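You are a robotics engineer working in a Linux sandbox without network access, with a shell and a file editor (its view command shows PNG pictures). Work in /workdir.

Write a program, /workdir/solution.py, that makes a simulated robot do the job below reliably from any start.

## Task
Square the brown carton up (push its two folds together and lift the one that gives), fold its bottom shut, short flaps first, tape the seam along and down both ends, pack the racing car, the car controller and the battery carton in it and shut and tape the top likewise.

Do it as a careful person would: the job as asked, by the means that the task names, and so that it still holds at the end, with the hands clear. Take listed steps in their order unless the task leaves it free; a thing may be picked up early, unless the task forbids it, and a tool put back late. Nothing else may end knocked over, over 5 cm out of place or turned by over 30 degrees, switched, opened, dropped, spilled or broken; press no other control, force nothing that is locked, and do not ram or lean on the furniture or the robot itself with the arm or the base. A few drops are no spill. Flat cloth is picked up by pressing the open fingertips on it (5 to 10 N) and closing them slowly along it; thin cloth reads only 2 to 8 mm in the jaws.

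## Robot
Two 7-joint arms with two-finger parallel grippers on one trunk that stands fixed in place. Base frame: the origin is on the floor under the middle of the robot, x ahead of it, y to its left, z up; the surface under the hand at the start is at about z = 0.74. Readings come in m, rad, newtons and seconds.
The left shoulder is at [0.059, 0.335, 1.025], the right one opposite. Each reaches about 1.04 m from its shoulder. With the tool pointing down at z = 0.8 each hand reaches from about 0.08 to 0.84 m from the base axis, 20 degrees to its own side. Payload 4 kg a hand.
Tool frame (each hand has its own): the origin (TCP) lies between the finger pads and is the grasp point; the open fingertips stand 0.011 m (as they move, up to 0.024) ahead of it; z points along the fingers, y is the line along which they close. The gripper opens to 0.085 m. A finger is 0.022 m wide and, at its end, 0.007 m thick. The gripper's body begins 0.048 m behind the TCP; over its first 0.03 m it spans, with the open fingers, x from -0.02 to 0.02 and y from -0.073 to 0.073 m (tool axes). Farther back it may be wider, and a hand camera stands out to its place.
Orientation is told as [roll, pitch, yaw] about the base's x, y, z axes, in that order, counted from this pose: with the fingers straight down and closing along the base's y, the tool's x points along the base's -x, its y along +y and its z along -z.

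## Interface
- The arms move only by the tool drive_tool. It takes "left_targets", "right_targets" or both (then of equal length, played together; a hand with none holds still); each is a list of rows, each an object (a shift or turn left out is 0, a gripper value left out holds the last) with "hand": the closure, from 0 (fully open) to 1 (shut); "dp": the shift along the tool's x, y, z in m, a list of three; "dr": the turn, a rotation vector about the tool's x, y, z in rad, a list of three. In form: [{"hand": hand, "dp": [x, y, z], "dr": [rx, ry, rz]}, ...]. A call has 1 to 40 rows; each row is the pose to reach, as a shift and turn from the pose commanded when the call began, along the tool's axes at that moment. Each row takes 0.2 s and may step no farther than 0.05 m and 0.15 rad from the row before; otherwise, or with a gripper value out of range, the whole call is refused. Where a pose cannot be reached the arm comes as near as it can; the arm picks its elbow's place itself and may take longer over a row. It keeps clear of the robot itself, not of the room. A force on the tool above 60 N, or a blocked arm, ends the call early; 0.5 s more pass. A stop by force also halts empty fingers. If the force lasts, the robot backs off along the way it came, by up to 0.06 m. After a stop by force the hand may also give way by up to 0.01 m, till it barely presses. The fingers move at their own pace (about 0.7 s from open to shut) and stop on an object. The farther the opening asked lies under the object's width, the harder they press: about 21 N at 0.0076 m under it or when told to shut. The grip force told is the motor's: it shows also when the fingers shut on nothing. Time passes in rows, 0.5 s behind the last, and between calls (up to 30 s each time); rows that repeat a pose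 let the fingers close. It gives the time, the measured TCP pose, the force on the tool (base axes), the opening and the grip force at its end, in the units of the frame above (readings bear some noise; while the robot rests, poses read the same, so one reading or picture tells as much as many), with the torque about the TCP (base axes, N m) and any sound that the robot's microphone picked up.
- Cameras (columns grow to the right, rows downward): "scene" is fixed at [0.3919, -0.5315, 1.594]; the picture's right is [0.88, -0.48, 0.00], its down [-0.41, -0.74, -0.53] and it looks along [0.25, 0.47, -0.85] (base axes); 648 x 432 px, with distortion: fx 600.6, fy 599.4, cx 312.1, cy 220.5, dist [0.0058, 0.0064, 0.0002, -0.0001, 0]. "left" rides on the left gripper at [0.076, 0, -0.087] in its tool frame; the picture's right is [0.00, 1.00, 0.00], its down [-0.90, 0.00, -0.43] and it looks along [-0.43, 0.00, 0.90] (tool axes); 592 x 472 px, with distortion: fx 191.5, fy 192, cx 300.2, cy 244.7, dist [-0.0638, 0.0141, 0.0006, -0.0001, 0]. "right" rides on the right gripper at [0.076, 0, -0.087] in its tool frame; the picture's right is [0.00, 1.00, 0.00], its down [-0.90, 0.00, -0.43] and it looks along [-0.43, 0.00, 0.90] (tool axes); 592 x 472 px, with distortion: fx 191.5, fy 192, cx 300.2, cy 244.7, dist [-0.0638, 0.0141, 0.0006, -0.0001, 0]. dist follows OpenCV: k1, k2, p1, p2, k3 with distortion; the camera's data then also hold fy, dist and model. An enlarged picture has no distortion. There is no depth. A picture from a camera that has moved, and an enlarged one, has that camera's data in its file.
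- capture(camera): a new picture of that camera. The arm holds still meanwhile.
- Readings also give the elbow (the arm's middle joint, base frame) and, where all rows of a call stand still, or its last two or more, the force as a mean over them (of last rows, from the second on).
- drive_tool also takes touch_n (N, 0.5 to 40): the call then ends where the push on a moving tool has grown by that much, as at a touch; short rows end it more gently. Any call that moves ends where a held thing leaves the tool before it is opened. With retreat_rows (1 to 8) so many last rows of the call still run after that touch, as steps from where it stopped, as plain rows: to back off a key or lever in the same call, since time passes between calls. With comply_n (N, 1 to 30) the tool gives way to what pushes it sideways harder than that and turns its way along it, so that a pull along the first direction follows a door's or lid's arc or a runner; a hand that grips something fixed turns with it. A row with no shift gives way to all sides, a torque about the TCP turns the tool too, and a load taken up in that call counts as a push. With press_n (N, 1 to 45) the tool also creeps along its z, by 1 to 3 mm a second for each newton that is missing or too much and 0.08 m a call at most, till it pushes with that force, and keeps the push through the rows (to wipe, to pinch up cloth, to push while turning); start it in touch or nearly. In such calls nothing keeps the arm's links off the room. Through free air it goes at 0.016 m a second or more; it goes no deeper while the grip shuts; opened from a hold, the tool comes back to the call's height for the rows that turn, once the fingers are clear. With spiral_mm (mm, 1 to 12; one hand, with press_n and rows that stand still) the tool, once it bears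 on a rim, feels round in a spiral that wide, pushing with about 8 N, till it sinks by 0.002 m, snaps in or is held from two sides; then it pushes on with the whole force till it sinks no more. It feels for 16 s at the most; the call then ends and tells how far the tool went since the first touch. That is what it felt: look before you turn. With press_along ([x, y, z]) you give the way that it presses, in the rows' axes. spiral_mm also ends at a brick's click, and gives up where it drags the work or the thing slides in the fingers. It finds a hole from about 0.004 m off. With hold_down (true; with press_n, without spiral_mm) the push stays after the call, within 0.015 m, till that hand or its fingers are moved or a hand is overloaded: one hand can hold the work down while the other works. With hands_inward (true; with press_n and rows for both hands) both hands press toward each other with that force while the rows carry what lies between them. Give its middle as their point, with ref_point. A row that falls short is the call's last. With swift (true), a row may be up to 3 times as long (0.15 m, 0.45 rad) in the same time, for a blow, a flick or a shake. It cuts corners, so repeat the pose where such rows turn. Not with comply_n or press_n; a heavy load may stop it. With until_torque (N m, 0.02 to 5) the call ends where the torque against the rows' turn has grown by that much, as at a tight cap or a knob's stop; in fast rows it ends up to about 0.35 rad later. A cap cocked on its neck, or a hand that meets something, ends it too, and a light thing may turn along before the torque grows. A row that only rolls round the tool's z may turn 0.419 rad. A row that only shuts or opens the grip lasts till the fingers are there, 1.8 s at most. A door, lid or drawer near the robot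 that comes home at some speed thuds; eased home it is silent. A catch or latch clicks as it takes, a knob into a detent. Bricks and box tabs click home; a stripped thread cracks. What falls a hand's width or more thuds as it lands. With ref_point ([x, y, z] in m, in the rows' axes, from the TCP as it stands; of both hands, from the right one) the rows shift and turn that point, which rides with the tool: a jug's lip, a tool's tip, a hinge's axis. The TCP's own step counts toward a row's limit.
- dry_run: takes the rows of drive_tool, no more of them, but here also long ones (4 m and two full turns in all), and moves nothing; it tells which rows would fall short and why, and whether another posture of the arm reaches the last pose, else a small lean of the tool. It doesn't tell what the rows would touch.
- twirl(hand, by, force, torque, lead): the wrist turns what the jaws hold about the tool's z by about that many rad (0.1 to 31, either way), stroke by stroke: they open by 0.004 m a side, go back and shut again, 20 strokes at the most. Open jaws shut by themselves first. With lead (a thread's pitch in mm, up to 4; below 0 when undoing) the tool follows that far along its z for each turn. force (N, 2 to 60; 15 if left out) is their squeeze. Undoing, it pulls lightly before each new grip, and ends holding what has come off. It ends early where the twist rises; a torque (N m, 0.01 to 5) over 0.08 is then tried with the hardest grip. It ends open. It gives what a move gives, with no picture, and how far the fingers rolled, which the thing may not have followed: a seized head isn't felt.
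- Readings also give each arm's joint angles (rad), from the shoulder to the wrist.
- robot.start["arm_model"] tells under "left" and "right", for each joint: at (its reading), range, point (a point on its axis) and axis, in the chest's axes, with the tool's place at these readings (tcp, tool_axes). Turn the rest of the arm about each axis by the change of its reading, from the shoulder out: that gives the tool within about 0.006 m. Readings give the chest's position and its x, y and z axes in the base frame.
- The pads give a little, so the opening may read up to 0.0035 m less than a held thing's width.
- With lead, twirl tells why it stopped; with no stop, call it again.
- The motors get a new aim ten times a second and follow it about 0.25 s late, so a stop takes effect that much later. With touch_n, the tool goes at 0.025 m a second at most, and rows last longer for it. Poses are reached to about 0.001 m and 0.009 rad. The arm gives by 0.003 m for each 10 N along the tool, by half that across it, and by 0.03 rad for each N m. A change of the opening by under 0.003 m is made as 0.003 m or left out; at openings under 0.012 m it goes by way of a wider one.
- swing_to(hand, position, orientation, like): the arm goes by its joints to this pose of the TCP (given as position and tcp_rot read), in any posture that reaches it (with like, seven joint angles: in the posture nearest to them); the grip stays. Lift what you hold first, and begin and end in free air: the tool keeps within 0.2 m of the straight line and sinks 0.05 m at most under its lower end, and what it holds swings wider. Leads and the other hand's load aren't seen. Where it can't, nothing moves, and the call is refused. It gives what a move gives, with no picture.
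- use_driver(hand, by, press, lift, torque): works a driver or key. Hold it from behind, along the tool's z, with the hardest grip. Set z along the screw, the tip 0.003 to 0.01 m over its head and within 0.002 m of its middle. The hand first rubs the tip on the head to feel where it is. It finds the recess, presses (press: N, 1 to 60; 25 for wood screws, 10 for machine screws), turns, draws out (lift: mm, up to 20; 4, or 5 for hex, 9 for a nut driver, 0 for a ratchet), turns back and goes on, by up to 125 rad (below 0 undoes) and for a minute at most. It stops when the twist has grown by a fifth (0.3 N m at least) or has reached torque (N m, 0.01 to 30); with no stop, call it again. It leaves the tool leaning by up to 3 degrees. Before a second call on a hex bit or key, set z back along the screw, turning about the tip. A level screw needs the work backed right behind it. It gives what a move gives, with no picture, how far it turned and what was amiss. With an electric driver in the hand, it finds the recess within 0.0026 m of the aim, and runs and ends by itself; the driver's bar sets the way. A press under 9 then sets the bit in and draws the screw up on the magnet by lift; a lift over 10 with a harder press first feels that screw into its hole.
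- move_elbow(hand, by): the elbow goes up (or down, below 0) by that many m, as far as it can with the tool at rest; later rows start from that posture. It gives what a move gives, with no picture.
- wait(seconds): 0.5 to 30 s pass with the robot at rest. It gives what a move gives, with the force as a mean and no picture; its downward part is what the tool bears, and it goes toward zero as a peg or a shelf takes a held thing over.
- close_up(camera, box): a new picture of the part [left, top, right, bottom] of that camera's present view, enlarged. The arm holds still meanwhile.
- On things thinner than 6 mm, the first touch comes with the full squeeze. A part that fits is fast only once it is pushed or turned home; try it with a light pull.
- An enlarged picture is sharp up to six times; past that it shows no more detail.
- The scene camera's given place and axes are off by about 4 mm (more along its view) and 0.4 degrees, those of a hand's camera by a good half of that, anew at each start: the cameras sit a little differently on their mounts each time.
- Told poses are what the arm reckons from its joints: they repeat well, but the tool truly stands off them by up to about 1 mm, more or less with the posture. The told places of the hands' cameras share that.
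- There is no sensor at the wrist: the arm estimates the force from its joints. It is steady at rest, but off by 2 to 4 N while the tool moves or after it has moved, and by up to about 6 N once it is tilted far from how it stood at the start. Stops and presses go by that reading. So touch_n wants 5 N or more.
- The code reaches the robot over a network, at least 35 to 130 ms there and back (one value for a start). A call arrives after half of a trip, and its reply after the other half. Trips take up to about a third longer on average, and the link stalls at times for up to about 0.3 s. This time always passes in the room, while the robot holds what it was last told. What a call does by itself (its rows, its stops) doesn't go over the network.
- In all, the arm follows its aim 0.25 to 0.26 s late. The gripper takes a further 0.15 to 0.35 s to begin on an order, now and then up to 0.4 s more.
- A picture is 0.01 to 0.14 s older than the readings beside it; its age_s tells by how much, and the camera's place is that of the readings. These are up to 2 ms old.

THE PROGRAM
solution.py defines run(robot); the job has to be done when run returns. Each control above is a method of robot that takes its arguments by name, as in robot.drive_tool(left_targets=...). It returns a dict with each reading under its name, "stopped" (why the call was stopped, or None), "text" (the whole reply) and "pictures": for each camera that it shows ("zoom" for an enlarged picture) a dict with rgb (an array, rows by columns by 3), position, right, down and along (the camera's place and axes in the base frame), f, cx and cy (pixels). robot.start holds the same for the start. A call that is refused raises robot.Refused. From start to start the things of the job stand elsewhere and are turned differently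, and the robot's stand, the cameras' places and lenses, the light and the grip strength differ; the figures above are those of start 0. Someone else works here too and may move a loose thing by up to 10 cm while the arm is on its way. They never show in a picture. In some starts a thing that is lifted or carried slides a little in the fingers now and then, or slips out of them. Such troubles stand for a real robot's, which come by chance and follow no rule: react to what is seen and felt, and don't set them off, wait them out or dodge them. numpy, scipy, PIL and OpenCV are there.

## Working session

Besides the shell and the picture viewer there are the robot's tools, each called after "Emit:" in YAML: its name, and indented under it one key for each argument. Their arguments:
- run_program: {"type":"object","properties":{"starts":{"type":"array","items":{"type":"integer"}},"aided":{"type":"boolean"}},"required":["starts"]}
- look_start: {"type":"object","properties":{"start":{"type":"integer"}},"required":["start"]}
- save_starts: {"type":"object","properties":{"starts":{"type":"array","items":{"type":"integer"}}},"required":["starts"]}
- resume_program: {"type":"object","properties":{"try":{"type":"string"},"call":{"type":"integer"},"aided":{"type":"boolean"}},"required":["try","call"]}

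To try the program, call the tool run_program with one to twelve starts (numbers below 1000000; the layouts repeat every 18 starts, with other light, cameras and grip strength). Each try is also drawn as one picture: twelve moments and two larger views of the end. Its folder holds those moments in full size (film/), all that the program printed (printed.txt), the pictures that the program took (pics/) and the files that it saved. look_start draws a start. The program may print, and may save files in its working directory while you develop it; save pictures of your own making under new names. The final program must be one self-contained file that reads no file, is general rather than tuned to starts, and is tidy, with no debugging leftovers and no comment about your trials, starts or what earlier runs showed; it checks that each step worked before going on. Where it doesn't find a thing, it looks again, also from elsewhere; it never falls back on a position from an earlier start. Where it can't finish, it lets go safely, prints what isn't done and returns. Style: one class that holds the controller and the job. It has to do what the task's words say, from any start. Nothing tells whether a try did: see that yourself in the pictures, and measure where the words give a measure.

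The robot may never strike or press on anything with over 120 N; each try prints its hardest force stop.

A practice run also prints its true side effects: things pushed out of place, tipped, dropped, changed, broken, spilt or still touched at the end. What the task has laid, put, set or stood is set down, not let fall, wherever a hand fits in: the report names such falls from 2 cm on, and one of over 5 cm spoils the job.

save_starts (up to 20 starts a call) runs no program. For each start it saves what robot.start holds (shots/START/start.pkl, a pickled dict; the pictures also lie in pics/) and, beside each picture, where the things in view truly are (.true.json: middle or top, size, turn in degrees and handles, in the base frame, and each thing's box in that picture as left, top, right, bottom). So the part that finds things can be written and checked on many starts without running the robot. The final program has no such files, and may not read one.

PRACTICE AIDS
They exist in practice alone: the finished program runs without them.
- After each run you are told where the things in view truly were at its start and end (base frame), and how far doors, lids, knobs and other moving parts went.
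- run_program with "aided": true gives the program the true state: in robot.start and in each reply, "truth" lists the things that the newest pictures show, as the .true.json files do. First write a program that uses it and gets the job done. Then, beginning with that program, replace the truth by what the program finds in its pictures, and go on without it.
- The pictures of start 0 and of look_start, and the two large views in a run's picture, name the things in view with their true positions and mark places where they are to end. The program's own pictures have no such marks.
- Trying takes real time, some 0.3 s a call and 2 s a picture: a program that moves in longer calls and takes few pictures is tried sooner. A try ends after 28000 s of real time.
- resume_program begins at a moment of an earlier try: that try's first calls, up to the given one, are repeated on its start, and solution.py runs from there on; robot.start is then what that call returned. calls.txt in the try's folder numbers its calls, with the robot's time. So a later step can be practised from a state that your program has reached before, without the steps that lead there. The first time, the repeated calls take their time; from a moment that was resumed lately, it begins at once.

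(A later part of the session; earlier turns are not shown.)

Emit:
run_program:
  starts: [55,59,60,61,62,63,64,65,66,67,68,69]
  aided: true

```text
start 55: the program ran to its end; ended at 672 s after 323 calls; force stops 0; side effects: none; picture: runs/082_start55/film.png
truly, at the start (base frame, m): brown carton middle [0.553, -0.21, 0.742], turned -81.0 degrees; racing car middle [0.396, 0.012, 0.758], turned 32.0 degrees; brown carton inside top [0.508, -0.217, 0.828], turned -81.0 degrees; car controller middle [0.534, 0.037, 0.756], turned -92.0 degrees; battery carton middle [0.606, 0.02, 0.766], turned 26.0 degrees; brown carton back wall middle [0.578, -0.378, 0.752], turned to 178.0 degrees (shut 90.0, open 0.0); brown carton back bottom flap middle [0.485, -0.392, 0.752], turned to 0.0 degrees (shut 90.0, open 0.0); brown carton back top flap middle [0.671, -0.364, 0.752], turned to 0.0 degrees (shut 90.0, open 0.0); red tape gun middle [0.594, -0.586, 0.769], turned 5.0 degrees; brown carton front bottom flap middle [0.46, -0.224, 0.742], turned to 0.0 degrees (shut 90.0, open 0.0); spoiler middle [0.565, 0.205, 0.771], turned -90.0 degrees; brown carton left wall middle [0.547, -0.175, 0.749], turned to 2.0 degrees (shut 90.0, open 0.0); brown carton front top flap middle [0.645, -0.196, 0.742], turned to 0.0 degrees (shut 90.0, open 0.0); brown carton left bottom flap middle [0.458, -0.189, 0.749], turned to 0.0 degrees (shut 90.0, open 0.0); brown carton left top flap middle [0.636, -0.162, 0.749], turned to 0.0 degrees (shut 90.0, open 0.0); lamp bar middle [0.52, 0.278, 0.76], turned -90.0 degrees
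truly, at the end (base frame, m): brown carton middle [0.476, -0.061, 0.792], turned 19.0 degrees; spoiler middle [0.565, 0.205, 0.771], turned -90.0 degrees; aerial tube middle [0.6, 0.335, 0.818], turned -90.0 degrees; lamp bar middle [0.52, 0.278, 0.76], turned -90.0 degrees; bumper middle [0.52, 0.342, 0.762], turned -90.0 degrees; bumper middle [0.52, 0.392, 0.762], turned -90.0 degrees; truck body middle [0.693, 0.285, 0.784], turned -90.0 degrees; red tape gun middle [0.596, -0.586, 0.769], turned 5.0 degrees; brown carton back top flap middle [0.515, -0.186, 0.843], turned to 90.3 degrees (shut 90.0, open 0.0); brown carton back wall middle [0.529, -0.227, 0.792], turned to 89.0 degrees (shut 90.0, open 0.0); brown carton left top flap middle [0.428, -0.17, 0.839], turned to 90.0 degrees (shut 90.0, open 0.0); brown carton front top flap middle [0.49, -0.102, 0.843], turned to 90.3 degrees (shut 90.0, open 0.0); brown carton left wall middle [0.387, -0.183, 0.792], turned to 91.0 degrees (shut 90.0, open 0.0); brown carton right top flap middle [0.577, -0.118, 0.839], turned to 90.0 degrees (shut 90.0, open 0.0); post stopper middle [0.71, 0.447, 0.761], turned -90.0 degrees
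truly, parts that move: brown carton back wall turns from 90 (shut) to 0 (open) degrees: 178 at the start, 46.2 to 178 on the way, 89 at the end; brown carton back bottom flap turns from 90 (shut) to 0 (open) degrees: 0 at the start, -1.4 to 90.3 on the way, 90 at the end; brown carton back top flap turns from 90 (shut) to 0 (open) degrees: 0 at the start, -1.2 to 90.3 on the way, 90.3 at the end; brown carton front bottom flap turns from 90 (shut) to 0 (open) degrees: 0 at the start, -1.5 to 90.3 on the way, 90 at the end; brown carton left wall turns from 90 (shut) to 0 (open) degrees: 2 at the start, 2 to 133.8 on the way, 91 at the end; brown carton front top flap turns from 90 (shut) to 0 (open) degrees: 0 at the start, -1.1 to 90.3 on the way, 90.3 at the end; brown carton left bottom flap turns from 90 (shut) to 0 (open) degrees: 0 at the start, 0 to 90.8 on the way, 89.7 at the end; brown carton left top flap turns from 90 (shut) to 0 (open) degrees: 0 at the start, 0 to 90.4 on the way, 90 at the end
The carton is packed and taped.
t672

start 59: the program ran to its end; ended at 712 s after 341 calls; force stops 0; side effects: none; picture: runs/082_start59/film.png
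truly, at the start (base frame, m): brown carton middle [0.627, -0.228, 0.742], turned -94.0 degrees; racing car middle [0.44, -0.079, 0.758], turned -80.0 degrees; brown carton inside top [0.583, -0.225, 0.828], turned -94.0 degrees; car controller middle [0.681, 0.005, 0.756], turned -133.0 degrees; battery carton middle [0.808, -0.051, 0.766], turned -20.0 degrees; brown carton back wall middle [0.616, -0.397, 0.752], turned to 178.0 degrees (shut 90.0, open 0.0); brown carton back bottom flap middle [0.522, -0.391, 0.752], turned to 0.0 degrees (shut 90.0, open 0.0); brown carton back top flap middle [0.709, -0.404, 0.752], turned to 0.0 degrees (shut 90.0, open 0.0); spoiler middle [0.665, 0.155, 0.771], turned -90.0 degrees; red tape gun middle [0.763, -0.611, 0.769], turned -6.0 degrees; lamp bar middle [0.62, 0.228, 0.76], turned -90.0 degrees; aerial tube middle [0.7, 0.285, 0.818], turned -90.0 degrees; bumper middle [0.62, 0.292, 0.762], turned -90.0 degrees; brown carton front bottom flap middle [0.533, -0.221, 0.742], turned to 0.0 degrees (shut 90.0, open 0.0); brown carton left bottom flap middle [0.54, -0.187, 0.749], turned to 0.0 degrees (shut 90.0, open 0.0); brown carton front top flap middle [0.721, -0.234, 0.742], turned to 0.0 degrees (shut 90.0, open 0.0)
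truly, at the end (base frame, m): brown carton middle [0.476, -0.06, 0.792], turned 20.0 degrees; lamp bar middle [0.62, 0.228, 0.76], turned -90.0 degrees; bumper middle [0.62, 0.292, 0.762], turned -90.0 degrees; bumper middle [0.62, 0.342, 0.762], turned -90.0 degrees; aerial tube middle [0.7, 0.285, 0.818], turned -90.0 degrees; spoiler middle [0.665, 0.155, 0.771], turned -90.0 degrees; brown carton back top flap middle [0.517, -0.184, 0.843], turned to 90.2 degrees (shut 90.0, open 0.0); brown carton back wall middle [0.531, -0.225, 0.792], turned to 88.8 degrees (shut 90.0, open 0.0); brown carton left top flap middle [0.43, -0.17, 0.839], turned to 90.0 degrees (shut 90.0, open 0.0); brown carton front top flap middle [0.491, -0.101, 0.843], turned to 90.3 degrees (shut 90.0, open 0.0); brown carton left wall middle [0.389, -0.183, 0.792], turned to 91.2 degrees (shut 90.0, open 0.0); truck body middle [0.793, 0.235, 0.784], turned -90.0 degrees; brown carton right top flap middle [0.578, -0.115, 0.839], turned to 90.0 degrees (shut 90.0, open 0.0)
truly, parts that move: brown carton back wall turns from 90 (shut) to 0 (open) degrees: 178 at the start, 45.4 to 178 on the way, 88.8 at the end; brown carton back bottom flap turns from 90 (shut) to 0 (open) degrees: 0 at the start, -1.4 to 90.3 on the way, 90 at the end; brown carton back top flap turns from 90 (shut) to 0 (open) degrees: 0 at the start, -1.5 to 90.3 on the way, 90.2 at the end; brown carton front bottom flap turns from 90 (shut) to 0 (open) degrees: 0 at the start, -1.5 to 90.3 on the way, 90 at the end; brown carton left bottom flap turns from 90 (shut) to 0 (open) degrees: 0 at the start, 0 to 91.6 on the way, 89.7 at the end; brown carton front top flap turns from 90 (shut) to 0 (open) degrees: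 0 at the start, -1.6 to 90.3 on the way, 90.3 at the end; brown carton left wall turns from 90 (shut) to 0 (open) degrees: 2 at the start, 2 to 134.6 on the way, 91.2 at the end; brown carton left top flap turns from 90 (shut) to 0 (open) degrees: 0 at the start, 0 to 91.1 on the way, 90 at the end
t34 Trouble: the fingers have not closed on the racing car
The carton is packed and taped.
t712

start 60: the program ran to its end; ended at 709 s after 342 calls; force stops 0; side effects: none; picture: runs/082_start60/film.png
truly, at the start (base frame, m): brown carton middle [0.485, -0.186, 0.742], turned -138.0 degrees; racing car middle [0.453, 0.103, 0.758], turned 137.0 degrees; brown carton inside top [0.456, -0.152, 0.828], turned -138.0 degrees; car controller middle [0.568, 0.074, 0.756], turned -101.0 degrees; battery carton middle [0.674, 0.051, 0.766], turned -16.0 degrees; spoiler middle [0.565, 0.255, 0.771], turned -90.0 degrees; lamp bar middle [0.52, 0.328, 0.76], turned -90.0 degrees; aerial tube middle [0.6, 0.385, 0.818], turned -90.0 degrees; bumper middle [0.52, 0.392, 0.762], turned -90.0 degrees; truck body middle [0.693, 0.335, 0.784], turned -90.0 degrees; brown carton left wall middle [0.512, -0.162, 0.749], turned to 2.0 degrees (shut 90.0, open 0.0); brown carton left top flap middle [0.572, -0.229, 0.749], turned to 0.0 degrees (shut 90.0, open 0.0); brown carton front top flap middle [0.548, -0.255, 0.742], turned to 0.0 degrees (shut 90.0, open 0.0); brown carton back wall middle [0.359, -0.299, 0.752], turned to 178.0 degrees (shut 90.0, open 0.0); brown carton back top flap middle [0.422, -0.369, 0.752], turned to 0.0 degrees (shut 90.0, open 0.0); brown carton left bottom flap middle [0.452, -0.095, 0.749], turned to 0.0 degrees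 (shut 90.0, open 0.0)
truly, at the end (base frame, m): brown carton middle [0.475, -0.058, 0.792], turned 19.0 degrees; spoiler middle [0.565, 0.255, 0.771], turned -90.0 degrees; lamp bar middle [0.52, 0.328, 0.76], turned -90.0 degrees; aerial tube middle [0.6, 0.385, 0.818], turned -90.0 degrees; red tape gun middle [0.546, -0.58, 0.769], turned -7.0 degrees; truck body middle [0.693, 0.335, 0.784], turned -90.0 degrees; brown carton back top flap middle [0.513, -0.183, 0.843], turned to 90.3 degrees (shut 90.0, open 0.0); brown carton back wall middle [0.527, -0.223, 0.792], turned to 88.9 degrees (shut 90.0, open 0.0); brown carton left top flap middle [0.426, -0.167, 0.839], turned to 90.0 degrees (shut 90.0, open 0.0); brown carton front top flap middle [0.488, -0.099, 0.843], turned to 90.3 degrees (shut 90.0, open 0.0); brown carton left wall middle [0.385, -0.18, 0.792], turned to 91.1 degrees (shut 90.0, open 0.0); brown carton right top flap middle [0.575, -0.115, 0.839], turned to 90.0 degrees (shut 90.0, open 0.0)
truly, parts that move: brown carton left wall turns from 90 (shut) to 0 (open) degrees: 2 at the start, 2 to 134.3 on the way, 91.1 at the end; brown carton left top flap turns from 90 (shut) to 0 (open) degrees: 0 at the start, 0 to 91.6 on the way, 90 at the end; brown carton front top flap turns from 90 (shut) to 0 (open) degrees: 0 at the start, -1.6 to 90.3 on the way, 90.3 at the end; brown carton back wall turns from 90 (shut) to 0 (open) degrees: 178 at the start, 45.7 to 178 on the way, 88.9 at the end; brown carton back top flap turns from 90 (shut) to 0 (open) degrees: 0 at the start, -1.4 to 90.3 on the way, 90.3 at the end; brown carton left bottom flap turns from 90 (shut) to 0 (open) degrees: 0 at the start, 0 to 91.2 on the way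, 89.7 at the end; brown carton back bottom flap turns from 90 (shut) to 0 (open) degrees: 0 at the start, -1.4 to 90.3 on the way, 90 at the end; brown carton right bottom flap turns from 90 (shut) to 0 (open) degrees: -0 at the start, -0 to 91.4 on the way, 89.7 at the end
t33 Trouble: a move ended early: the racing car slipped out of the fingers
The carton is packed and taped.
t709

start 61: the program ran to its end; ended at 861 s after 425 calls; force stops 0; side effects: none; picture: runs/082_start61/film.png
truly, at the start (base frame, m): racing car middle [0.557, 0.139, 0.758], turned 8.0 degrees; brown carton inside top [0.525, -0.042, 0.828], turned -139.0 degrees; car controller middle [0.733, 0.003, 0.756], turned 105.0 degrees; battery carton middle [0.844, 0.135, 0.766], turned 151.0 degrees; brown carton back wall middle [0.426, -0.187, 0.752], turned to 178.0 degrees (shut 90.0, open 0.0); brown carton right wall middle [0.399, -0.21, 0.745], turned to 2.0 degrees (shut 90.0, open 0.0); brown carton back top flap middle [0.487, -0.258, 0.752], turned to 0.0 degrees (shut 90.0, open 0.0); brown carton back bottom flap middle [0.364, -0.116, 0.752], turned to 0.0 degrees (shut 90.0, open 0.0); brown carton right top flap middle [0.458, -0.278, 0.745], turned to -0.0 degrees (shut 90.0, open 0.0); brown carton right bottom flap middle [0.34, -0.142, 0.745], turned to -0.0 degrees (shut 90.0, open 0.0); brown carton left bottom flap middle [0.522, 0.015, 0.749], turned to 0.0 degrees (shut 90.0, open 0.0); brown carton front bottom flap middle [0.493, -0.005, 0.742], turned to 0.0 degrees (shut 90.0, open 0.0); spoiler middle [0.665, 0.255, 0.771], turned -90.0 degrees; lamp bar middle [0.62, 0.328, 0.76], turned -90.0 degrees; brown carton front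 top flap middle [0.616, -0.147, 0.742], turned to 0.0 degrees (shut 90.0, open 0.0); brown carton left wall middle [0.581, -0.053, 0.749], turned to 2.0 degrees (shut 90.0, open 0.0)
truly, at the end (base frame, m): brown carton middle [0.479, -0.059, 0.792], turned 18.0 degrees; spoiler middle [0.665, 0.255, 0.771], turned -90.0 degrees; lamp bar middle [0.62, 0.328, 0.76], turned -90.0 degrees; bumper middle [0.62, 0.392, 0.762], turned -90.0 degrees; red tape gun middle [0.618, -0.578, 0.769], turned 8.0 degrees; aerial tube middle [0.7, 0.385, 0.818], turned -90.0 degrees; brown carton back top flap middle [0.519, -0.183, 0.843], turned to 90.2 degrees (shut 90.0, open 0.0); brown carton back wall middle [0.533, -0.224, 0.792], turned to 90.0 degrees (shut 90.0, open 0.0); bumper middle [0.62, 0.442, 0.762], turned -90.0 degrees; brown carton left top flap middle [0.431, -0.166, 0.839], turned to 90.0 degrees (shut 90.0, open 0.0); brown carton front top flap middle [0.492, -0.1, 0.843], turned to 90.3 degrees (shut 90.0, open 0.0); brown carton left wall middle [0.39, -0.179, 0.792], turned to 90.0 degrees (shut 90.0, open 0.0); brown carton right top flap middle [0.581, -0.117, 0.839], turned to 90.0 degrees (shut 90.0, open 0.0); truck body middle [0.793, 0.335, 0.784], turned -90.0 degrees
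truly, parts that move: brown carton back wall turns from 90 (shut) to 0 (open) degrees: 178 at the start, 46 to 178 on the way, 90 at the end; brown carton right wall turns from 90 (shut) to 0 (open) degrees: 2 at the start, 2 to 134 on the way, 90 at the end; brown carton back top flap turns from 90 (shut) to 0 (open) degrees: 0 at the start, -0.9 to 90.3 on the way, 90.2 at the end; brown carton back bottom flap turns from 90 (shut) to 0 (open) degrees: 0 at the start, -1.3 to 90.3 on the way, 90 at the end; brown carton right top flap turns from 90 (shut) to 0 (open) degrees: -0 at the start, -0 to 91 on the way, 90 at the end; brown carton right bottom flap turns from 90 (shut) to 0 (open) degrees: -0 at the start, -0 to 91.1 on the way, 89.7 at the end; brown carton left bottom flap turns from 90 (shut) to 0 (open) degrees: 0 at the start, 0 to 91.2 on the way, 89.7 at the end; brown carton front bottom flap turns from 90 (shut) to 0 (open) degrees: 0 at the start, -1.4 to 90.3 on the way, 90 at the end
t36 Trouble: a move ended early: the racing car slipped out of the fingers
t320 Trouble: a move ended early: the tape gun slipped out of the fingers
t385 Trouble: a move ended early: the tape gun slipped out of the fingers
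The carton is packed and taped.
t861

start 62: the program ran to its end; ended at 774 s after 379 calls; force stops 0; side effects: none; picture: runs/082_start62/film.png
truly, at the start (base frame, m): racing car middle [0.407, 0.065, 0.758], turned 96.0 degrees; brown carton inside top [0.599, -0.01, 0.828], turned -119.0 degrees; car controller middle [0.515, 0.179, 0.756], turned -117.0 degrees; battery carton middle [0.787, 0.203, 0.766], turned -27.0 degrees; brown carton back bottom flap middle [0.474, -0.135, 0.752], turned to 0.0 degrees (shut 90.0, open 0.0); spoiler middle [0.615, 0.355, 0.771], turned -90.0 degrees; brown carton right bottom flap middle [0.461, -0.168, 0.745], turned to -0.0 degrees (shut 90.0, open 0.0); brown carton back wall middle [0.557, -0.18, 0.752], turned to 178.0 degrees (shut 90.0, open 0.0); brown carton right wall middle [0.54, -0.211, 0.745], turned to 2.0 degrees (shut 90.0, open 0.0); lamp bar middle [0.57, 0.428, 0.76], turned -90.0 degrees; brown carton left bottom flap middle [0.576, 0.043, 0.749], turned to 0.0 degrees (shut 90.0, open 0.0); aerial tube middle [0.65, 0.485, 0.818], turned -90.0 degrees; brown carton back top flap middle [0.639, -0.225, 0.752], turned to 0.0 degrees (shut 90.0, open 0.0); brown carton front bottom flap middle [0.556, 0.014, 0.742], turned to 0.0 degrees (shut 90.0, open 0.0); brown carton right top flap middle [0.619, -0.254, 0.745], turned to -0.0 degrees (shut 90.0, open 0.0); bumper middle [0.57, 0.492, 0.762], turned -90.0 degrees
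truly, at the end (base frame, m): brown carton middle [0.479, -0.06, 0.792], turned 18.0 degrees; red tape gun middle [0.54, -0.48, 0.769], turned -14.0 degrees; spoiler middle [0.615, 0.355, 0.771], turned -90.0 degrees; brown carton back top flap middle [0.519, -0.184, 0.843], turned to 90.2 degrees (shut 90.0, open 0.0); brown carton back wall middle [0.532, -0.225, 0.792], turned to 89.7 degrees (shut 90.0, open 0.0); brown carton left top flap middle [0.431, -0.167, 0.839], turned to 90.0 degrees (shut 90.0, open 0.0); aerial tube middle [0.65, 0.485, 0.818], turned -90.0 degrees; brown carton front top flap middle [0.493, -0.101, 0.843], turned to 90.3 degrees (shut 90.0, open 0.0); brown carton left wall middle [0.39, -0.18, 0.792], turned to 90.3 degrees (shut 90.0, open 0.0); brown carton right top flap middle [0.58, -0.118, 0.839], turned to 90.0 degrees (shut 90.0, open 0.0); truck body middle [0.743, 0.435, 0.784], turned -90.0 degrees
truly, parts that move: brown carton back bottom flap turns from 90 (shut) to 0 (open) degrees: 0 at the start, -1.3 to 90.3 on the way, 90 at the end; brown carton right bottom flap turns from 90 (shut) to 0 (open) degrees: -0 at the start, -0 to 91.8 on the way, 89.7 at the end; brown carton back wall turns from 90 (shut) to 0 (open) degrees: 178 at the start, 46.1 to 178 on the way, 89.7 at the end; brown carton right wall turns from 90 (shut) to 0 (open) degrees: 2 at the start, 2 to 133.9 on the way, 90.3 at the end; brown carton left bottom flap turns from 90 (shut) to 0 (open) degrees: 0 at the start, 0 to 91.7 on the way, 89.7 at the end; brown carton back top flap turns from 90 (shut) to 0 (open) degrees: 0 at the start, -1.1 to 90.3 on the way, 90.2 at the end; brown carton front bottom flap turns from 90 (shut) to 0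 (open) degrees: 0 at the start, -1.5 to 90.3 on the way, 90 at the end; brown carton right top flap turns from 90 (shut) to 0 (open) degrees: -0 at the start, -0 to 90.1 on the way, 90 at the end
t41 Trouble: a move ended early: the racing car slipped out of the fingers
t501 Trouble: the fingers have not closed on the car controller
The carton is packed and taped.
t774

start 63: the program ran to its end; ended at 695 s after 336 calls; force stops 0; side effects: none; picture: runs/082_start63/film.png
truly, at the start (base frame, m): racing car middle [0.49, -0.033, 0.758], turned -116.0 degrees; brown carton inside top [0.614, -0.191, 0.828], turned -108.0 degrees; car controller middle [0.821, 0.06, 0.756], turned 111.0 degrees; battery carton middle [0.692, 0.096, 0.766], turned 150.0 degrees; brown carton back bottom flap middle [0.513, -0.336, 0.752], turned to 0.0 degrees (shut 90.0, open 0.0); brown carton right bottom flap middle [0.506, -0.371, 0.745], turned to -0.0 degrees (shut 90.0, open 0.0); brown carton back wall middle [0.602, -0.366, 0.752], turned to 178.0 degrees (shut 90.0, open 0.0); brown carton right wall middle [0.591, -0.4, 0.745], turned to 2.0 degrees (shut 90.0, open 0.0); brown carton front bottom flap middle [0.567, -0.175, 0.742], turned to 0.0 degrees (shut 90.0, open 0.0); brown carton left bottom flap middle [0.582, -0.143, 0.749], turned to 0.0 degrees (shut 90.0, open 0.0); spoiler middle [0.615, 0.205, 0.771], turned -90.0 degrees; brown carton back top flap middle [0.691, -0.396, 0.752], turned to 0.0 degrees (shut 90.0, open 0.0); brown carton left wall middle [0.667, -0.172, 0.749], turned to 2.0 degrees (shut 90.0, open 0.0); brown carton right top flap middle [0.676, -0.428, 0.745], turned to -0.0 degrees (shut 90.0,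 open 0.0); lamp bar middle [0.57, 0.278, 0.76], turned -90.0 degrees; red tape gun middle [0.514, -0.572, 0.769], turned -3.0 degrees
truly, at the end (base frame, m): brown carton middle [0.475, -0.062, 0.792], turned 19.0 degrees; lamp bar middle [0.57, 0.278, 0.76], turned -90.0 degrees; spoiler middle [0.615, 0.205, 0.771], turned -90.0 degrees; bumper middle [0.57, 0.342, 0.762], turned -90.0 degrees; aerial tube middle [0.65, 0.335, 0.818], turned -90.0 degrees; red tape gun middle [0.515, -0.572, 0.769], turned -2.0 degrees; bumper middle [0.57, 0.392, 0.762], turned -90.0 degrees; brown carton back top flap middle [0.516, -0.186, 0.843], turned to 90.3 degrees (shut 90.0, open 0.0); brown carton back wall middle [0.53, -0.227, 0.792], turned to 89.6 degrees (shut 90.0, open 0.0); brown carton left top flap middle [0.428, -0.171, 0.839], turned to 90.0 degrees (shut 90.0, open 0.0); truck body middle [0.743, 0.285, 0.784], turned -90.0 degrees; brown carton front top flap middle [0.489, -0.103, 0.843], turned to 90.3 degrees (shut 90.0, open 0.0); brown carton left wall middle [0.387, -0.185, 0.792], turned to 90.4 degrees (shut 90.0, open 0.0); brown carton right top flap middle [0.577, -0.119, 0.839], turned to 90.0 degrees (shut 90.0, open 0.0)
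truly, parts that move: brown carton back bottom flap turns from 90 (shut) to 0 (open) degrees: 0 at the start, -1.4 to 90.3 on the way, 90 at the end; brown carton right bottom flap turns from 90 (shut) to 0 (open) degrees: -0 at the start, -0 to 90.7 on the way, 89.7 at the end; brown carton back wall turns from 90 (shut) to 0 (open) degrees: 178 at the start, 45.9 to 178 on the way, 89.6 at the end; brown carton right wall turns from 90 (shut) to 0 (open) degrees: 2 at the start, 2 to 134.1 on the way, 90.4 at the end; brown carton front bottom flap turns from 90 (shut) to 0 (open) degrees: 0 at the start, -1.5 to 90.3 on the way, 90 at the end; brown carton left bottom flap turns from 90 (shut) to 0 (open) degrees: 0 at the start, 0 to 90.6 on the way, 89.7 at the end; brown carton back top flap turns from 90 (shut) to 0 (open) degrees: 0 at the start, -0.9 to 90.3 on the way, 90.3 at the end; brown carton left wall turns from 90 (shut) to 0 (open) degrees: 2 at the start, 2 to 134.1 on the way, 90.4 at the end
The carton is packed and taped.
t695

start 64: the program ran to its end; ended at 661 s after 324 calls; force stops 0; side effects: none; picture: runs/082_start64/film.png
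truly, at the start (base frame, m): brown carton middle [0.651, -0.171, 0.742], turned -93.0 degrees; racing car middle [0.462, -0.02, 0.758], turned 88.0 degrees; brown carton inside top [0.606, -0.168, 0.828], turned -93.0 degrees; car controller middle [0.622, 0.029, 0.756], turned 127.0 degrees; battery carton middle [0.763, 0.071, 0.766], turned 60.0 degrees; spoiler middle [0.615, 0.205, 0.771], turned -90.0 degrees; lamp bar middle [0.57, 0.278, 0.76], turned -90.0 degrees; aerial tube middle [0.65, 0.335, 0.818], turned -90.0 degrees; brown carton left bottom flap middle [0.563, -0.131, 0.749], turned to 0.0 degrees (shut 90.0, open 0.0); bumper middle [0.57, 0.342, 0.762], turned -90.0 degrees; brown carton back bottom flap middle [0.547, -0.335, 0.752], turned to 0.0 degrees (shut 90.0, open 0.0); truck body middle [0.743, 0.285, 0.784], turned -90.0 degrees; brown carton right bottom flap middle [0.549, -0.37, 0.745], turned to -0.0 degrees (shut 90.0, open 0.0); brown carton left wall middle [0.653, -0.136, 0.749], turned to 2.0 degrees (shut 90.0, open 0.0); brown carton front bottom flap middle [0.557, -0.165, 0.742], turned to 0.0 degrees (shut 90.0, open 0.0); brown carton back wall middle [0.641, -0.341, 0.752], turned to 178.0 degrees (shut 90.0, open 0.0)
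truly, at the end (base frame, m): brown carton middle [0.475, -0.06, 0.792], turned 19.0 degrees; lamp bar middle [0.57, 0.278, 0.76], turned -90.0 degrees; spoiler middle [0.615, 0.205, 0.771], turned -90.0 degrees; bumper middle [0.57, 0.342, 0.762], turned -90.0 degrees; aerial tube middle [0.65, 0.335, 0.818], turned -90.0 degrees; bumper middle [0.57, 0.392, 0.762], turned -90.0 degrees; brown carton back top flap middle [0.514, -0.185, 0.843], turned to 90.3 degrees (shut 90.0, open 0.0); brown carton back wall middle [0.528, -0.226, 0.792], turned to 89.1 degrees (shut 90.0, open 0.0); brown carton left top flap middle [0.427, -0.169, 0.839], turned to 90.0 degrees (shut 90.0, open 0.0); truck body middle [0.743, 0.285, 0.784], turned -90.0 degrees; brown carton front top flap middle [0.489, -0.101, 0.843], turned to 90.3 degrees (shut 90.0, open 0.0); red tape gun middle [0.709, -0.509, 0.769], turned 15.0 degrees; brown carton left wall middle [0.386, -0.182, 0.792], turned to 90.9 degrees (shut 90.0, open 0.0); brown carton right top flap middle [0.575, -0.117, 0.839], turned to 90.0 degrees (shut 90.0, open 0.0)
truly, parts that move: brown carton left bottom flap turns from 90 (shut) to 0 (open) degrees: 0 at the start, 0 to 92 on the way, 89.7 at the end; brown carton back bottom flap turns from 90 (shut) to 0 (open) degrees: 0 at the start, -1.4 to 90.3 on the way, 90 at the end; brown carton right bottom flap turns from 90 (shut) to 0 (open) degrees: -0 at the start, -0 to 91.9 on the way, 89.7 at the end; brown carton left wall turns from 90 (shut) to 0 (open) degrees: 2 at the start, 2 to 133.3 on the way, 90.9 at the end; brown carton front bottom flap turns from 90 (shut) to 0 (open) degrees: 0 at the start, -1.4 to 90.3 on the way, 90 at the end; brown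 carton back wall turns from 90 (shut) to 0 (open) degrees: 178 at the start, 46.7 to 178 on the way, 89.1 at the end; brown carton back top flap turns from 90 (shut) to 0 (open) degrees: 0 at the start, -1 to 90.3 on the way, 90.3 at the end; brown carton left top flap turns from 90 (shut) to 0 (open) degrees: 0 at the start, 0 to 90.9 on the way, 90 at the end
The carton is packed and taped.
t661

start 65: the program ran to its end; ended at 685 s after 334 calls; force stops 0; side effects: none; picture: runs/082_start65/film.png
truly, at the start (base frame, m): racing car middle [0.54, 0.094, 0.758], turned -82.0 degrees; brown carton inside top [0.6, -0.11, 0.828], turned -123.0 degrees; car controller middle [0.428, -0.005, 0.756], turned -64.0 degrees; battery carton middle [0.672, 0.124, 0.766], turned -89.0 degrees; brown carton back wall middle [0.545, -0.277, 0.752], turned to 178.0 degrees (shut 90.0, open 0.0); brown carton right wall middle [0.526, -0.306, 0.745], turned to 2.0 degrees (shut 90.0, open 0.0); brown carton back top flap middle [0.624, -0.328, 0.752], turned to 0.0 degrees (shut 90.0, open 0.0); brown carton right top flap middle [0.601, -0.355, 0.745], turned to -0.0 degrees (shut 90.0, open 0.0); brown carton back bottom flap middle [0.466, -0.226, 0.752], turned to 0.0 degrees (shut 90.0, open 0.0); brown carton right bottom flap middle [0.45, -0.257, 0.745], turned to -0.0 degrees (shut 90.0, open 0.0); brown carton front top flap middle [0.716, -0.185, 0.742], turned to 0.0 degrees (shut 90.0, open 0.0); brown carton left wall middle [0.656, -0.104, 0.749], turned to 2.0 degrees (shut 90.0, open 0.0); brown carton front bottom flap middle [0.559, -0.083, 0.742], turned to 0.0 degrees (shut 90.0, open 0.0); red tape gun middle [0.654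, -0.524, 0.769], turned -1.0 degrees; brown carton left top flap middle [0.732, -0.153, 0.749], turned to 0.0 degrees (shut 90.0, open 0.0); spoiler middle [0.615, 0.255, 0.771], turned -90.0 degrees
truly, at the end (base frame, m): brown carton middle [0.477, -0.06, 0.792], turned 18.0 degrees; spoiler middle [0.615, 0.255, 0.771], turned -90.0 degrees; lamp bar middle [0.57, 0.328, 0.76], turned -90.0 degrees; aerial tube middle [0.65, 0.385, 0.818], turned -90.0 degrees; bumper middle [0.57, 0.392, 0.762], turned -90.0 degrees; brown carton back top flap middle [0.516, -0.185, 0.843], turned to 90.3 degrees (shut 90.0, open 0.0); red tape gun middle [0.655, -0.524, 0.769], turned 0.0 degrees; brown carton back wall middle [0.529, -0.226, 0.792], turned to 89.2 degrees (shut 90.0, open 0.0); brown carton left top flap middle [0.429, -0.168, 0.839], turned to 90.0 degrees (shut 90.0, open 0.0); brown carton front top flap middle [0.491, -0.101, 0.843], turned to 90.3 degrees (shut 90.0, open 0.0); truck body middle [0.743, 0.335, 0.784], turned -90.0 degrees; brown carton left wall middle [0.388, -0.181, 0.792], turned to 90.8 degrees (shut 90.0, open 0.0); brown carton right top flap middle [0.578, -0.118, 0.839], turned to 90.0 degrees (shut 90.0, open 0.0)
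truly, parts that move: brown carton back wall turns from 90 (shut) to 0 (open) degrees: 178 at the start, 46.5 to 178 on the way, 89.2 at the end; brown carton right wall turns from 90 (shut) to 0 (open) degrees: 2 at the start, 2 to 133.5 on the way, 90.8 at the end; brown carton back top flap turns from 90 (shut) to 0 (open) degrees: 0 at the start, -1.2 to 90.3 on the way, 90.3 at the end; brown carton right top flap turns from 90 (shut) to 0 (open) degrees: -0 at the start, -0 to 91 on the way, 90 at the end; brown carton back bottom flap turns from 90 (shut) to 0 (open) degrees: 0 at the start, -1.4 to 90.3 on the way, 90 at the end; brown carton right bottom flap turns from 90 (shut) to 0 (open) degrees: -0 at the start, -0 to 91.7 on the way, 89.7 at the end; brown carton front top flap turns from 90 (shut) to 0 (open) degrees: 0 at the start, -1.1 to 90.3 on the way, 90.3 at the end; brown carton left wall turns from 90 (shut) to 0 (open) degrees: 2 at the start, 2 to 133.5 on the way, 90.8 at the end
t50 Trouble: a move ended early: stopped in row 4 (left hand): the force on the tool changed by as much as was asked; the commanded pose now lies on the row's line, as far along as the tool got
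The carton is packed and taped.
t685

start 66: the program ran to its end; ended at 758 s after 398 calls; force stops 0; side effects: none; picture: runs/082_start66/film.png
truly, at the start (base frame, m): racing car middle [0.404, 0.167, 0.758], turned -7.0 degrees; brown carton inside top [0.485, -0.025, 0.828], turned -149.0 degrees; car controller middle [0.655, 0.143, 0.756], turned 49.0 degrees; battery carton middle [0.773, 0.119, 0.766], turned 118.0 degrees; brown carton back wall middle [0.363, -0.151, 0.752], turned to 178.0 degrees (shut 90.0, open 0.0); brown carton back top flap middle [0.411, -0.231, 0.752], turned to 0.0 degrees (shut 90.0, open 0.0); brown carton left wall middle [0.538, -0.045, 0.749], turned to 2.0 degrees (shut 90.0, open 0.0); brown carton right wall middle [0.332, -0.169, 0.745], turned to 2.0 degrees (shut 90.0, open 0.0); brown carton front top flap middle [0.556, -0.143, 0.742], turned to 0.0 degrees (shut 90.0, open 0.0); brown carton back bottom flap middle [0.314, -0.071, 0.752], turned to 0.0 degrees (shut 90.0, open 0.0); brown carton left top flap middle [0.584, -0.122, 0.749], turned to 0.0 degrees (shut 90.0, open 0.0); brown carton right top flap middle [0.379, -0.246, 0.745], turned to -0.0 degrees (shut 90.0, open 0.0); brown carton front bottom flap middle [0.459, 0.017, 0.742], turned to 0.0 degrees (shut 90.0, open 0.0); brown carton left bottom flap middle [0.491, 0.032, 0.749], turned to 0.0 degrees (shut 90.0, open 0.0); spoiler middle [0.565, 0.305, 0.771], turned -90.0 degrees; lamp bar middle [0.52, 0.378, 0.76], turned -90.0 degrees
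truly, at the end (base frame, m): brown carton middle [0.475, -0.062, 0.792], turned 20.0 degrees; spoiler middle [0.565, 0.305, 0.771], turned -90.0 degrees; lamp bar middle [0.52, 0.378, 0.76], turned -90.0 degrees; red tape gun middle [0.581, -0.507, 0.769], turned -11.0 degrees; aerial tube middle [0.6, 0.435, 0.818], turned -90.0 degrees; bumper middle [0.52, 0.442, 0.762], turned -90.0 degrees; brown carton back top flap middle [0.516, -0.185, 0.843], turned to 90.3 degrees (shut 90.0, open 0.0); truck body middle [0.693, 0.385, 0.784], turned -90.0 degrees; brown carton back wall middle [0.531, -0.226, 0.792], turned to 89.3 degrees (shut 90.0, open 0.0); brown carton left top flap middle [0.429, -0.171, 0.839], turned to 90.0 degrees (shut 90.0, open 0.0); bumper middle [0.52, 0.492, 0.762], turned -90.0 degrees; brown carton front top flap middle [0.489, -0.102, 0.843], turned to 90.3 degrees (shut 90.0, open 0.0); brown carton left wall middle [0.388, -0.185, 0.792], turned to 90.7 degrees (shut 90.0, open 0.0); brown carton right top flap middle [0.577, -0.117, 0.839], turned to 90.0 degrees (shut 90.0, open 0.0)
truly, parts that move: brown carton back wall turns from 90 (shut) to 0 (open) degrees: 178 at the start, 46.8 to 178 on the way, 89.3 at the end; brown carton back top flap turns from 90 (shut) to 0 (open) degrees: 0 at the start, -1.4 to 90.3 on the way, 90.3 at the end; brown carton left wall turns from 90 (shut) to 0 (open) degrees: 2 at the start, 2 to 133.2 on the way, 90.7 at the end; brown carton right wall turns from 90 (shut) to 0 (open) degrees: 2 at the start, 2 to 133.2 on the way, 90.7 at the end; brown carton front top flap turns from 90 (shut) to 0 (open) degrees: 0 at the start, -1.5 to 90.3 on the way, 90.3 at the end; brown carton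 back bottom flap turns from 90 (shut) to 0 (open) degrees: 0 at the start, -1.4 to 90.3 on the way, 90 at the end; brown carton left top flap turns from 90 (shut) to 0 (open) degrees: 0 at the start, 0 to 90.7 on the way, 90 at the end; brown carton right top flap turns from 90 (shut) to 0 (open) degrees: -0 at the start, -0.1 to 91.2 on the way, 90 at the end
t500 Trouble: a move ended early: the battery carton slipped out of the fingers
t532 Trouble: a move ended early: the battery carton slipped out of the fingers
t695 Trouble: a move ended early: the tape gun slipped out of the fingers
The carton is packed and taped.
t758

start 67: the program ran to its end; ended at 698 s after 334 calls; force stops 0; side effects: none; picture: runs/082_start67/film.png
truly, at the start (base frame, m): brown carton middle [0.652, -0.14, 0.742], turned -82.0 degrees; racing car middle [0.596, 0.073, 0.758], turned 126.0 degrees; brown carton inside top [0.608, -0.146, 0.828], turned -82.0 degrees; car controller middle [0.718, 0.102, 0.756], turned 115.0 degrees; battery carton middle [0.861, 0.111, 0.766], turned 143.0 degrees; spoiler middle [0.665, 0.255, 0.771], turned -90.0 degrees; lamp bar middle [0.62, 0.328, 0.76], turned -90.0 degrees; bumper middle [0.62, 0.392, 0.762], turned -90.0 degrees; aerial tube middle [0.7, 0.385, 0.818], turned -90.0 degrees; brown carton back bottom flap middle [0.584, -0.321, 0.752], turned to 0.0 degrees (shut 90.0, open 0.0); brown carton left bottom flap middle [0.558, -0.118, 0.749], turned to 0.0 degrees (shut 90.0, open 0.0); brown carton right bottom flap middle [0.593, -0.356, 0.745], turned to -0.0 degrees (shut 90.0, open 0.0); brown carton front bottom flap middle [0.559, -0.153, 0.742], turned to 0.0 degrees (shut 90.0, open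 0.0); brown carton left wall middle [0.647, -0.105, 0.749], turned to 2.0 degrees (shut 90.0, open 0.0); bumper middle [0.62, 0.442, 0.762], turned -90.0 degrees; truck body middle [0.793, 0.335, 0.784], turned -90.0 degrees
truly, at the end (base frame, m): brown carton middle [0.475, -0.062, 0.792], turned 20.0 degrees; spoiler middle [0.665, 0.255, 0.771], turned -90.0 degrees; lamp bar middle [0.62, 0.328, 0.76], turned -90.0 degrees; red tape gun middle [0.593, -0.564, 0.769], turned 28.0 degrees; bumper middle [0.62, 0.392, 0.762], turned -90.0 degrees; aerial tube middle [0.7, 0.385, 0.818], turned -90.0 degrees; brown carton back top flap middle [0.517, -0.185, 0.843], turned to 90.3 degrees (shut 90.0, open 0.0); brown carton back wall middle [0.531, -0.226, 0.792], turned to 89.5 degrees (shut 90.0, open 0.0); bumper middle [0.62, 0.442, 0.762], turned -90.0 degrees; brown carton left top flap middle [0.429, -0.17, 0.839], turned to 90.0 degrees (shut 90.0, open 0.0); brown carton front top flap middle [0.489, -0.102, 0.843], turned to 90.3 degrees (shut 90.0, open 0.0); brown carton left wall middle [0.388, -0.185, 0.792], turned to 90.5 degrees (shut 90.0, open 0.0); brown carton right top flap middle [0.577, -0.117, 0.839], turned to 90.0 degrees (shut 90.0, open 0.0); truck body middle [0.793, 0.335, 0.784], turned -90.0 degrees
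truly, parts that move: brown carton back bottom flap turns from 90 (shut) to 0 (open) degrees: 0 at the start, -1.5 to 90.3 on the way, 90 at the end; brown carton left bottom flap turns from 90 (shut) to 0 (open) degrees: 0 at the start, 0 to 90.6 on the way, 89.7 at the end; brown carton right bottom flap turns from 90 (shut) to 0 (open) degrees: -0 at the start, -0 to 90.7 on the way, 89.7 at the end; brown carton front bottom flap turns from 90 (shut) to 0 (open) degrees: 0 at the start, -1.5 to 90.3 on the way, 90 at the end; brown carton left wall turns from 90 (shut) to 0 (open) degrees: 2 at the start, 2 to 133.8 on the way, 90.5 at the end; brown carton right wall turns from 90 (shut) to 0 (open) degrees: 2 at the start, 2 to 133.8 on the way, 90.5 at the end; brown carton back wall turns from 90 (shut) to 0 (open) degrees: 178 at the start, 46.2 to 178 on the way, 89.5 at the end; brown carton back top flap turns from 90 (shut) to 0 (open) degrees: 0 at the start, -0.6 to 90.3 on the way, 90.3 at the end
The carton is packed and taped.
t698

start 68: the program ran to its end; ended at 704 s after 323 calls; force stops 0; side effects: none; picture: runs/082_start68/film.png
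truly, at the start (base frame, m): racing car middle [0.476, -0.004, 0.758], turned 29.0 degrees; brown carton inside top [0.485, -0.299, 0.828], turned -137.0 degrees; car controller middle [0.72, 0.024, 0.756], turned -158.0 degrees; battery carton middle [0.691, -0.064, 0.766], turned 147.0 degrees; brown carton front top flap middle [0.58, -0.4, 0.742], turned to 0.0 degrees (shut 90.0, open 0.0); brown carton back top flap middle [0.457, -0.516, 0.752], turned to 0.0 degrees (shut 90.0, open 0.0); red tape gun middle [0.571, -0.628, 0.769], turned 25.0 degrees; brown carton left top flap middle [0.603, -0.373, 0.749], turned to 0.0 degrees (shut 90.0, open 0.0); brown carton right top flap middle [0.429, -0.538, 0.745], turned to -0.0 degrees (shut 90.0, open 0.0); brown carton back wall middle [0.392, -0.448, 0.752], turned to 178.0 degrees (shut 90.0, open 0.0); brown carton left wall middle [0.541, -0.307, 0.749], turned to 2.0 degrees (shut 90.0, open 0.0); brown carton right wall middle [0.367, -0.473, 0.745], turned to 2.0 degrees (shut 90.0, open 0.0); brown carton front bottom flap middle [0.451, -0.263, 0.742], turned to 0.0 degrees (shut 90.0, open 0.0); brown carton left bottom flap middle [0.479, -0.242, 0.749], turned to 0.0 degrees (shut 90.0, open 0.0); brown carton back bottom flap middle [0.328, -0.38, 0.752], turned to 0.0 degrees (shut 90.0, open 0.0); spoiler middle [0.565, 0.155, 0.771], turned -90.0 degrees
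truly, at the end (base frame, m): brown carton middle [0.479, -0.06, 0.792], turned 19.0 degrees; aerial tube middle [0.6, 0.285, 0.818], turned -90.0 degrees; lamp bar middle [0.52, 0.228, 0.76], turned -90.0 degrees; bumper middle [0.52, 0.292, 0.762], turned -90.0 degrees; spoiler middle [0.565, 0.155, 0.771], turned -90.0 degrees; bumper middle [0.52, 0.342, 0.762], turned -90.0 degrees; truck body middle [0.693, 0.235, 0.784], turned -90.0 degrees; red tape gun middle [0.572, -0.628, 0.769], turned 25.0 degrees; brown carton back top flap middle [0.521, -0.183, 0.843], turned to 90.3 degrees (shut 90.0, open 0.0); brown carton back wall middle [0.534, -0.224, 0.792], turned to 90.0 degrees (shut 90.0, open 0.0); brown carton left top flap middle [0.432, -0.167, 0.839], turned to 90.0 degrees (shut 90.0, open 0.0); brown carton front top flap middle [0.493, -0.101, 0.843], turned to 90.3 degrees (shut 90.0, open 0.0); brown carton left wall middle [0.391, -0.181, 0.792], turned to 90.0 degrees (shut 90.0, open 0.0); post stopper middle [0.71, 0.397, 0.761], turned -90.0 degrees; truck chassis middle [0.583, 0.54, 0.806], turned -90.0 degrees; brown carton right top flap middle [0.581, -0.117, 0.839], turned to 90.0 degrees (shut 90.0, open 0.0)
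truly, parts that move: brown carton front top flap turns from 90 (shut) to 0 (open) degrees: 0 at the start, -1.4 to 90.3 on the way, 90.3 at the end; brown carton back top flap turns from 90 (shut) to 0 (open) degrees: 0 at the start, -1 to 90.4 on the way, 90.3 at the end; brown carton left top flap turns from 90 (shut) to 0 (open) degrees: 0 at the start, 0 to 91.3 on the way, 90 at the end; brown carton right top flap turns from 90 (shut) to 0 (open) degrees: -0 at the start, -0 to 91.4 on the way, 90 at the end; brown carton back wall turns from 90 (shut) to 0 (open) degrees: 178 at the start, 47 to 178 on the way, 90 at the end; brown carton left wall turns from 90 (shut) to 0 (open) degrees: 2 at the start, 2 to 133 on the way, 90 at the end; brown carton right wall turns from 90 (shut) to 0 (open) degrees: 2 at the start, 2 to 133 on the way, 90 at the end; brown carton front bottom flap turns from 90 (shut) to 0 (open) degrees: 0 at the start, -1.5 to 90.3 on the way, 90 at the end
The carton is packed and taped.
t704

start 69: the program ran to its end; ended at 682 s after 337 calls; force stops 0; side effects: none; picture: runs/082_start69/film.png
truly, at the start (base frame, m): racing car middle [0.47, 0.202, 0.758], turned -168.0 degrees; brown carton inside top [0.556, -0.111, 0.828], turned 172.0 degrees; car controller middle [0.624, 0.055, 0.756], turned 161.0 degrees; battery carton middle [0.689, 0.177, 0.766], turned -81.0 degrees; brown carton left top flap middle [0.571, -0.249, 0.749], turned to 0.0 degrees (shut 90.0, open 0.0); brown carton left wall middle [0.584, -0.16, 0.749], turned to 2.0 degrees (shut 90.0, open 0.0); brown carton front top flap middle [0.536, -0.247, 0.742], turned to 0.0 degrees (shut 90.0, open 0.0); brown carton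 back wall middle [0.382, -0.13, 0.752], turned to 178.0 degrees (shut 90.0, open 0.0); brown carton back top flap middle [0.368, -0.223, 0.752], turned to 0.0 degrees (shut 90.0, open 0.0); brown carton left bottom flap middle [0.597, -0.071, 0.749], turned to 0.0 degrees (shut 90.0, open 0.0); brown carton front bottom flap middle [0.563, -0.062, 0.742], turned to 0.0 degrees (shut 90.0, open 0.0); brown carton right top flap middle [0.334, -0.214, 0.745], turned to -0.0 degrees (shut 90.0, open 0.0); spoiler middle [0.665, 0.305, 0.771], turned -90.0 degrees; brown carton back bottom flap middle [0.395, -0.037, 0.752], turned to 0.0 degrees (shut 90.0, open 0.0); lamp bar middle [0.62, 0.378, 0.76], turned -90.0 degrees; bumper middle [0.62, 0.442, 0.762], turned -90.0 degrees
truly, at the end (base frame, m): brown carton middle [0.474, -0.06, 0.792], turned 19.0 degrees; spoiler middle [0.665, 0.305, 0.771], turned -90.0 degrees; lamp bar middle [0.62, 0.378, 0.76], turned -90.0 degrees; brown carton back top flap middle [0.515, -0.184, 0.843], turned to 90.3 degrees (shut 90.0, open 0.0); brown carton back wall middle [0.529, -0.224, 0.792], turned to 89.5 degrees (shut 90.0, open 0.0); bumper middle [0.62, 0.442, 0.762], turned -90.0 degrees; brown carton left top flap middle [0.427, -0.168, 0.839], turned to 90.0 degrees (shut 90.0, open 0.0); aerial tube middle [0.7, 0.435, 0.818], turned -90.0 degrees; brown carton front top flap middle [0.488, -0.1, 0.843], turned to 90.3 degrees (shut 90.0, open 0.0); brown carton left wall middle [0.386, -0.182, 0.792], turned to 90.5 degrees (shut 90.0, open 0.0); bumper middle [0.62, 0.492, 0.762], turned -90.0 degrees; brown carton right top flap middle [0.575, -0.116, 0.839], turned to 90.0 degrees (shut 90.0, open 0.0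)
truly, parts that move: brown carton left top flap turns from 90 (shut) to 0 (open) degrees: 0 at the start, -0.1 to 90.7 on the way, 90 at the end; brown carton left wall turns from 90 (shut) to 0 (open) degrees: 2 at the start, 2 to 133.8 on the way, 90.5 at the end; brown carton front top flap turns from 90 (shut) to 0 (open) degrees: 0 at the start, -1.8 to 90.3 on the way, 90.3 at the end; brown carton back wall turns from 90 (shut) to 0 (open) degrees: 178 at the start, 46.2 to 178 on the way, 89.5 at the end; brown carton back top flap turns from 90 (shut) to 0 (open) degrees: 0 at the start, -1 to 90.3 on the way, 90.3 at the end; brown carton left bottom flap turns from 90 (shut) to 0 (open) degrees: 0 at the start, 0 to 91.5 on the way, 89.7 at the end; brown carton front bottom flap turns from 90 (shut) to 0 (open) degrees: 0 at the start, -1.5 to 90.3 on the way, 90 at the end; brown carton right top flap turns from 90 (shut) to 0 (open) degrees: -0 at the start, -0.1 to 90.7 on the way, 90 at the end
The carton is packed and taped.
t682
```

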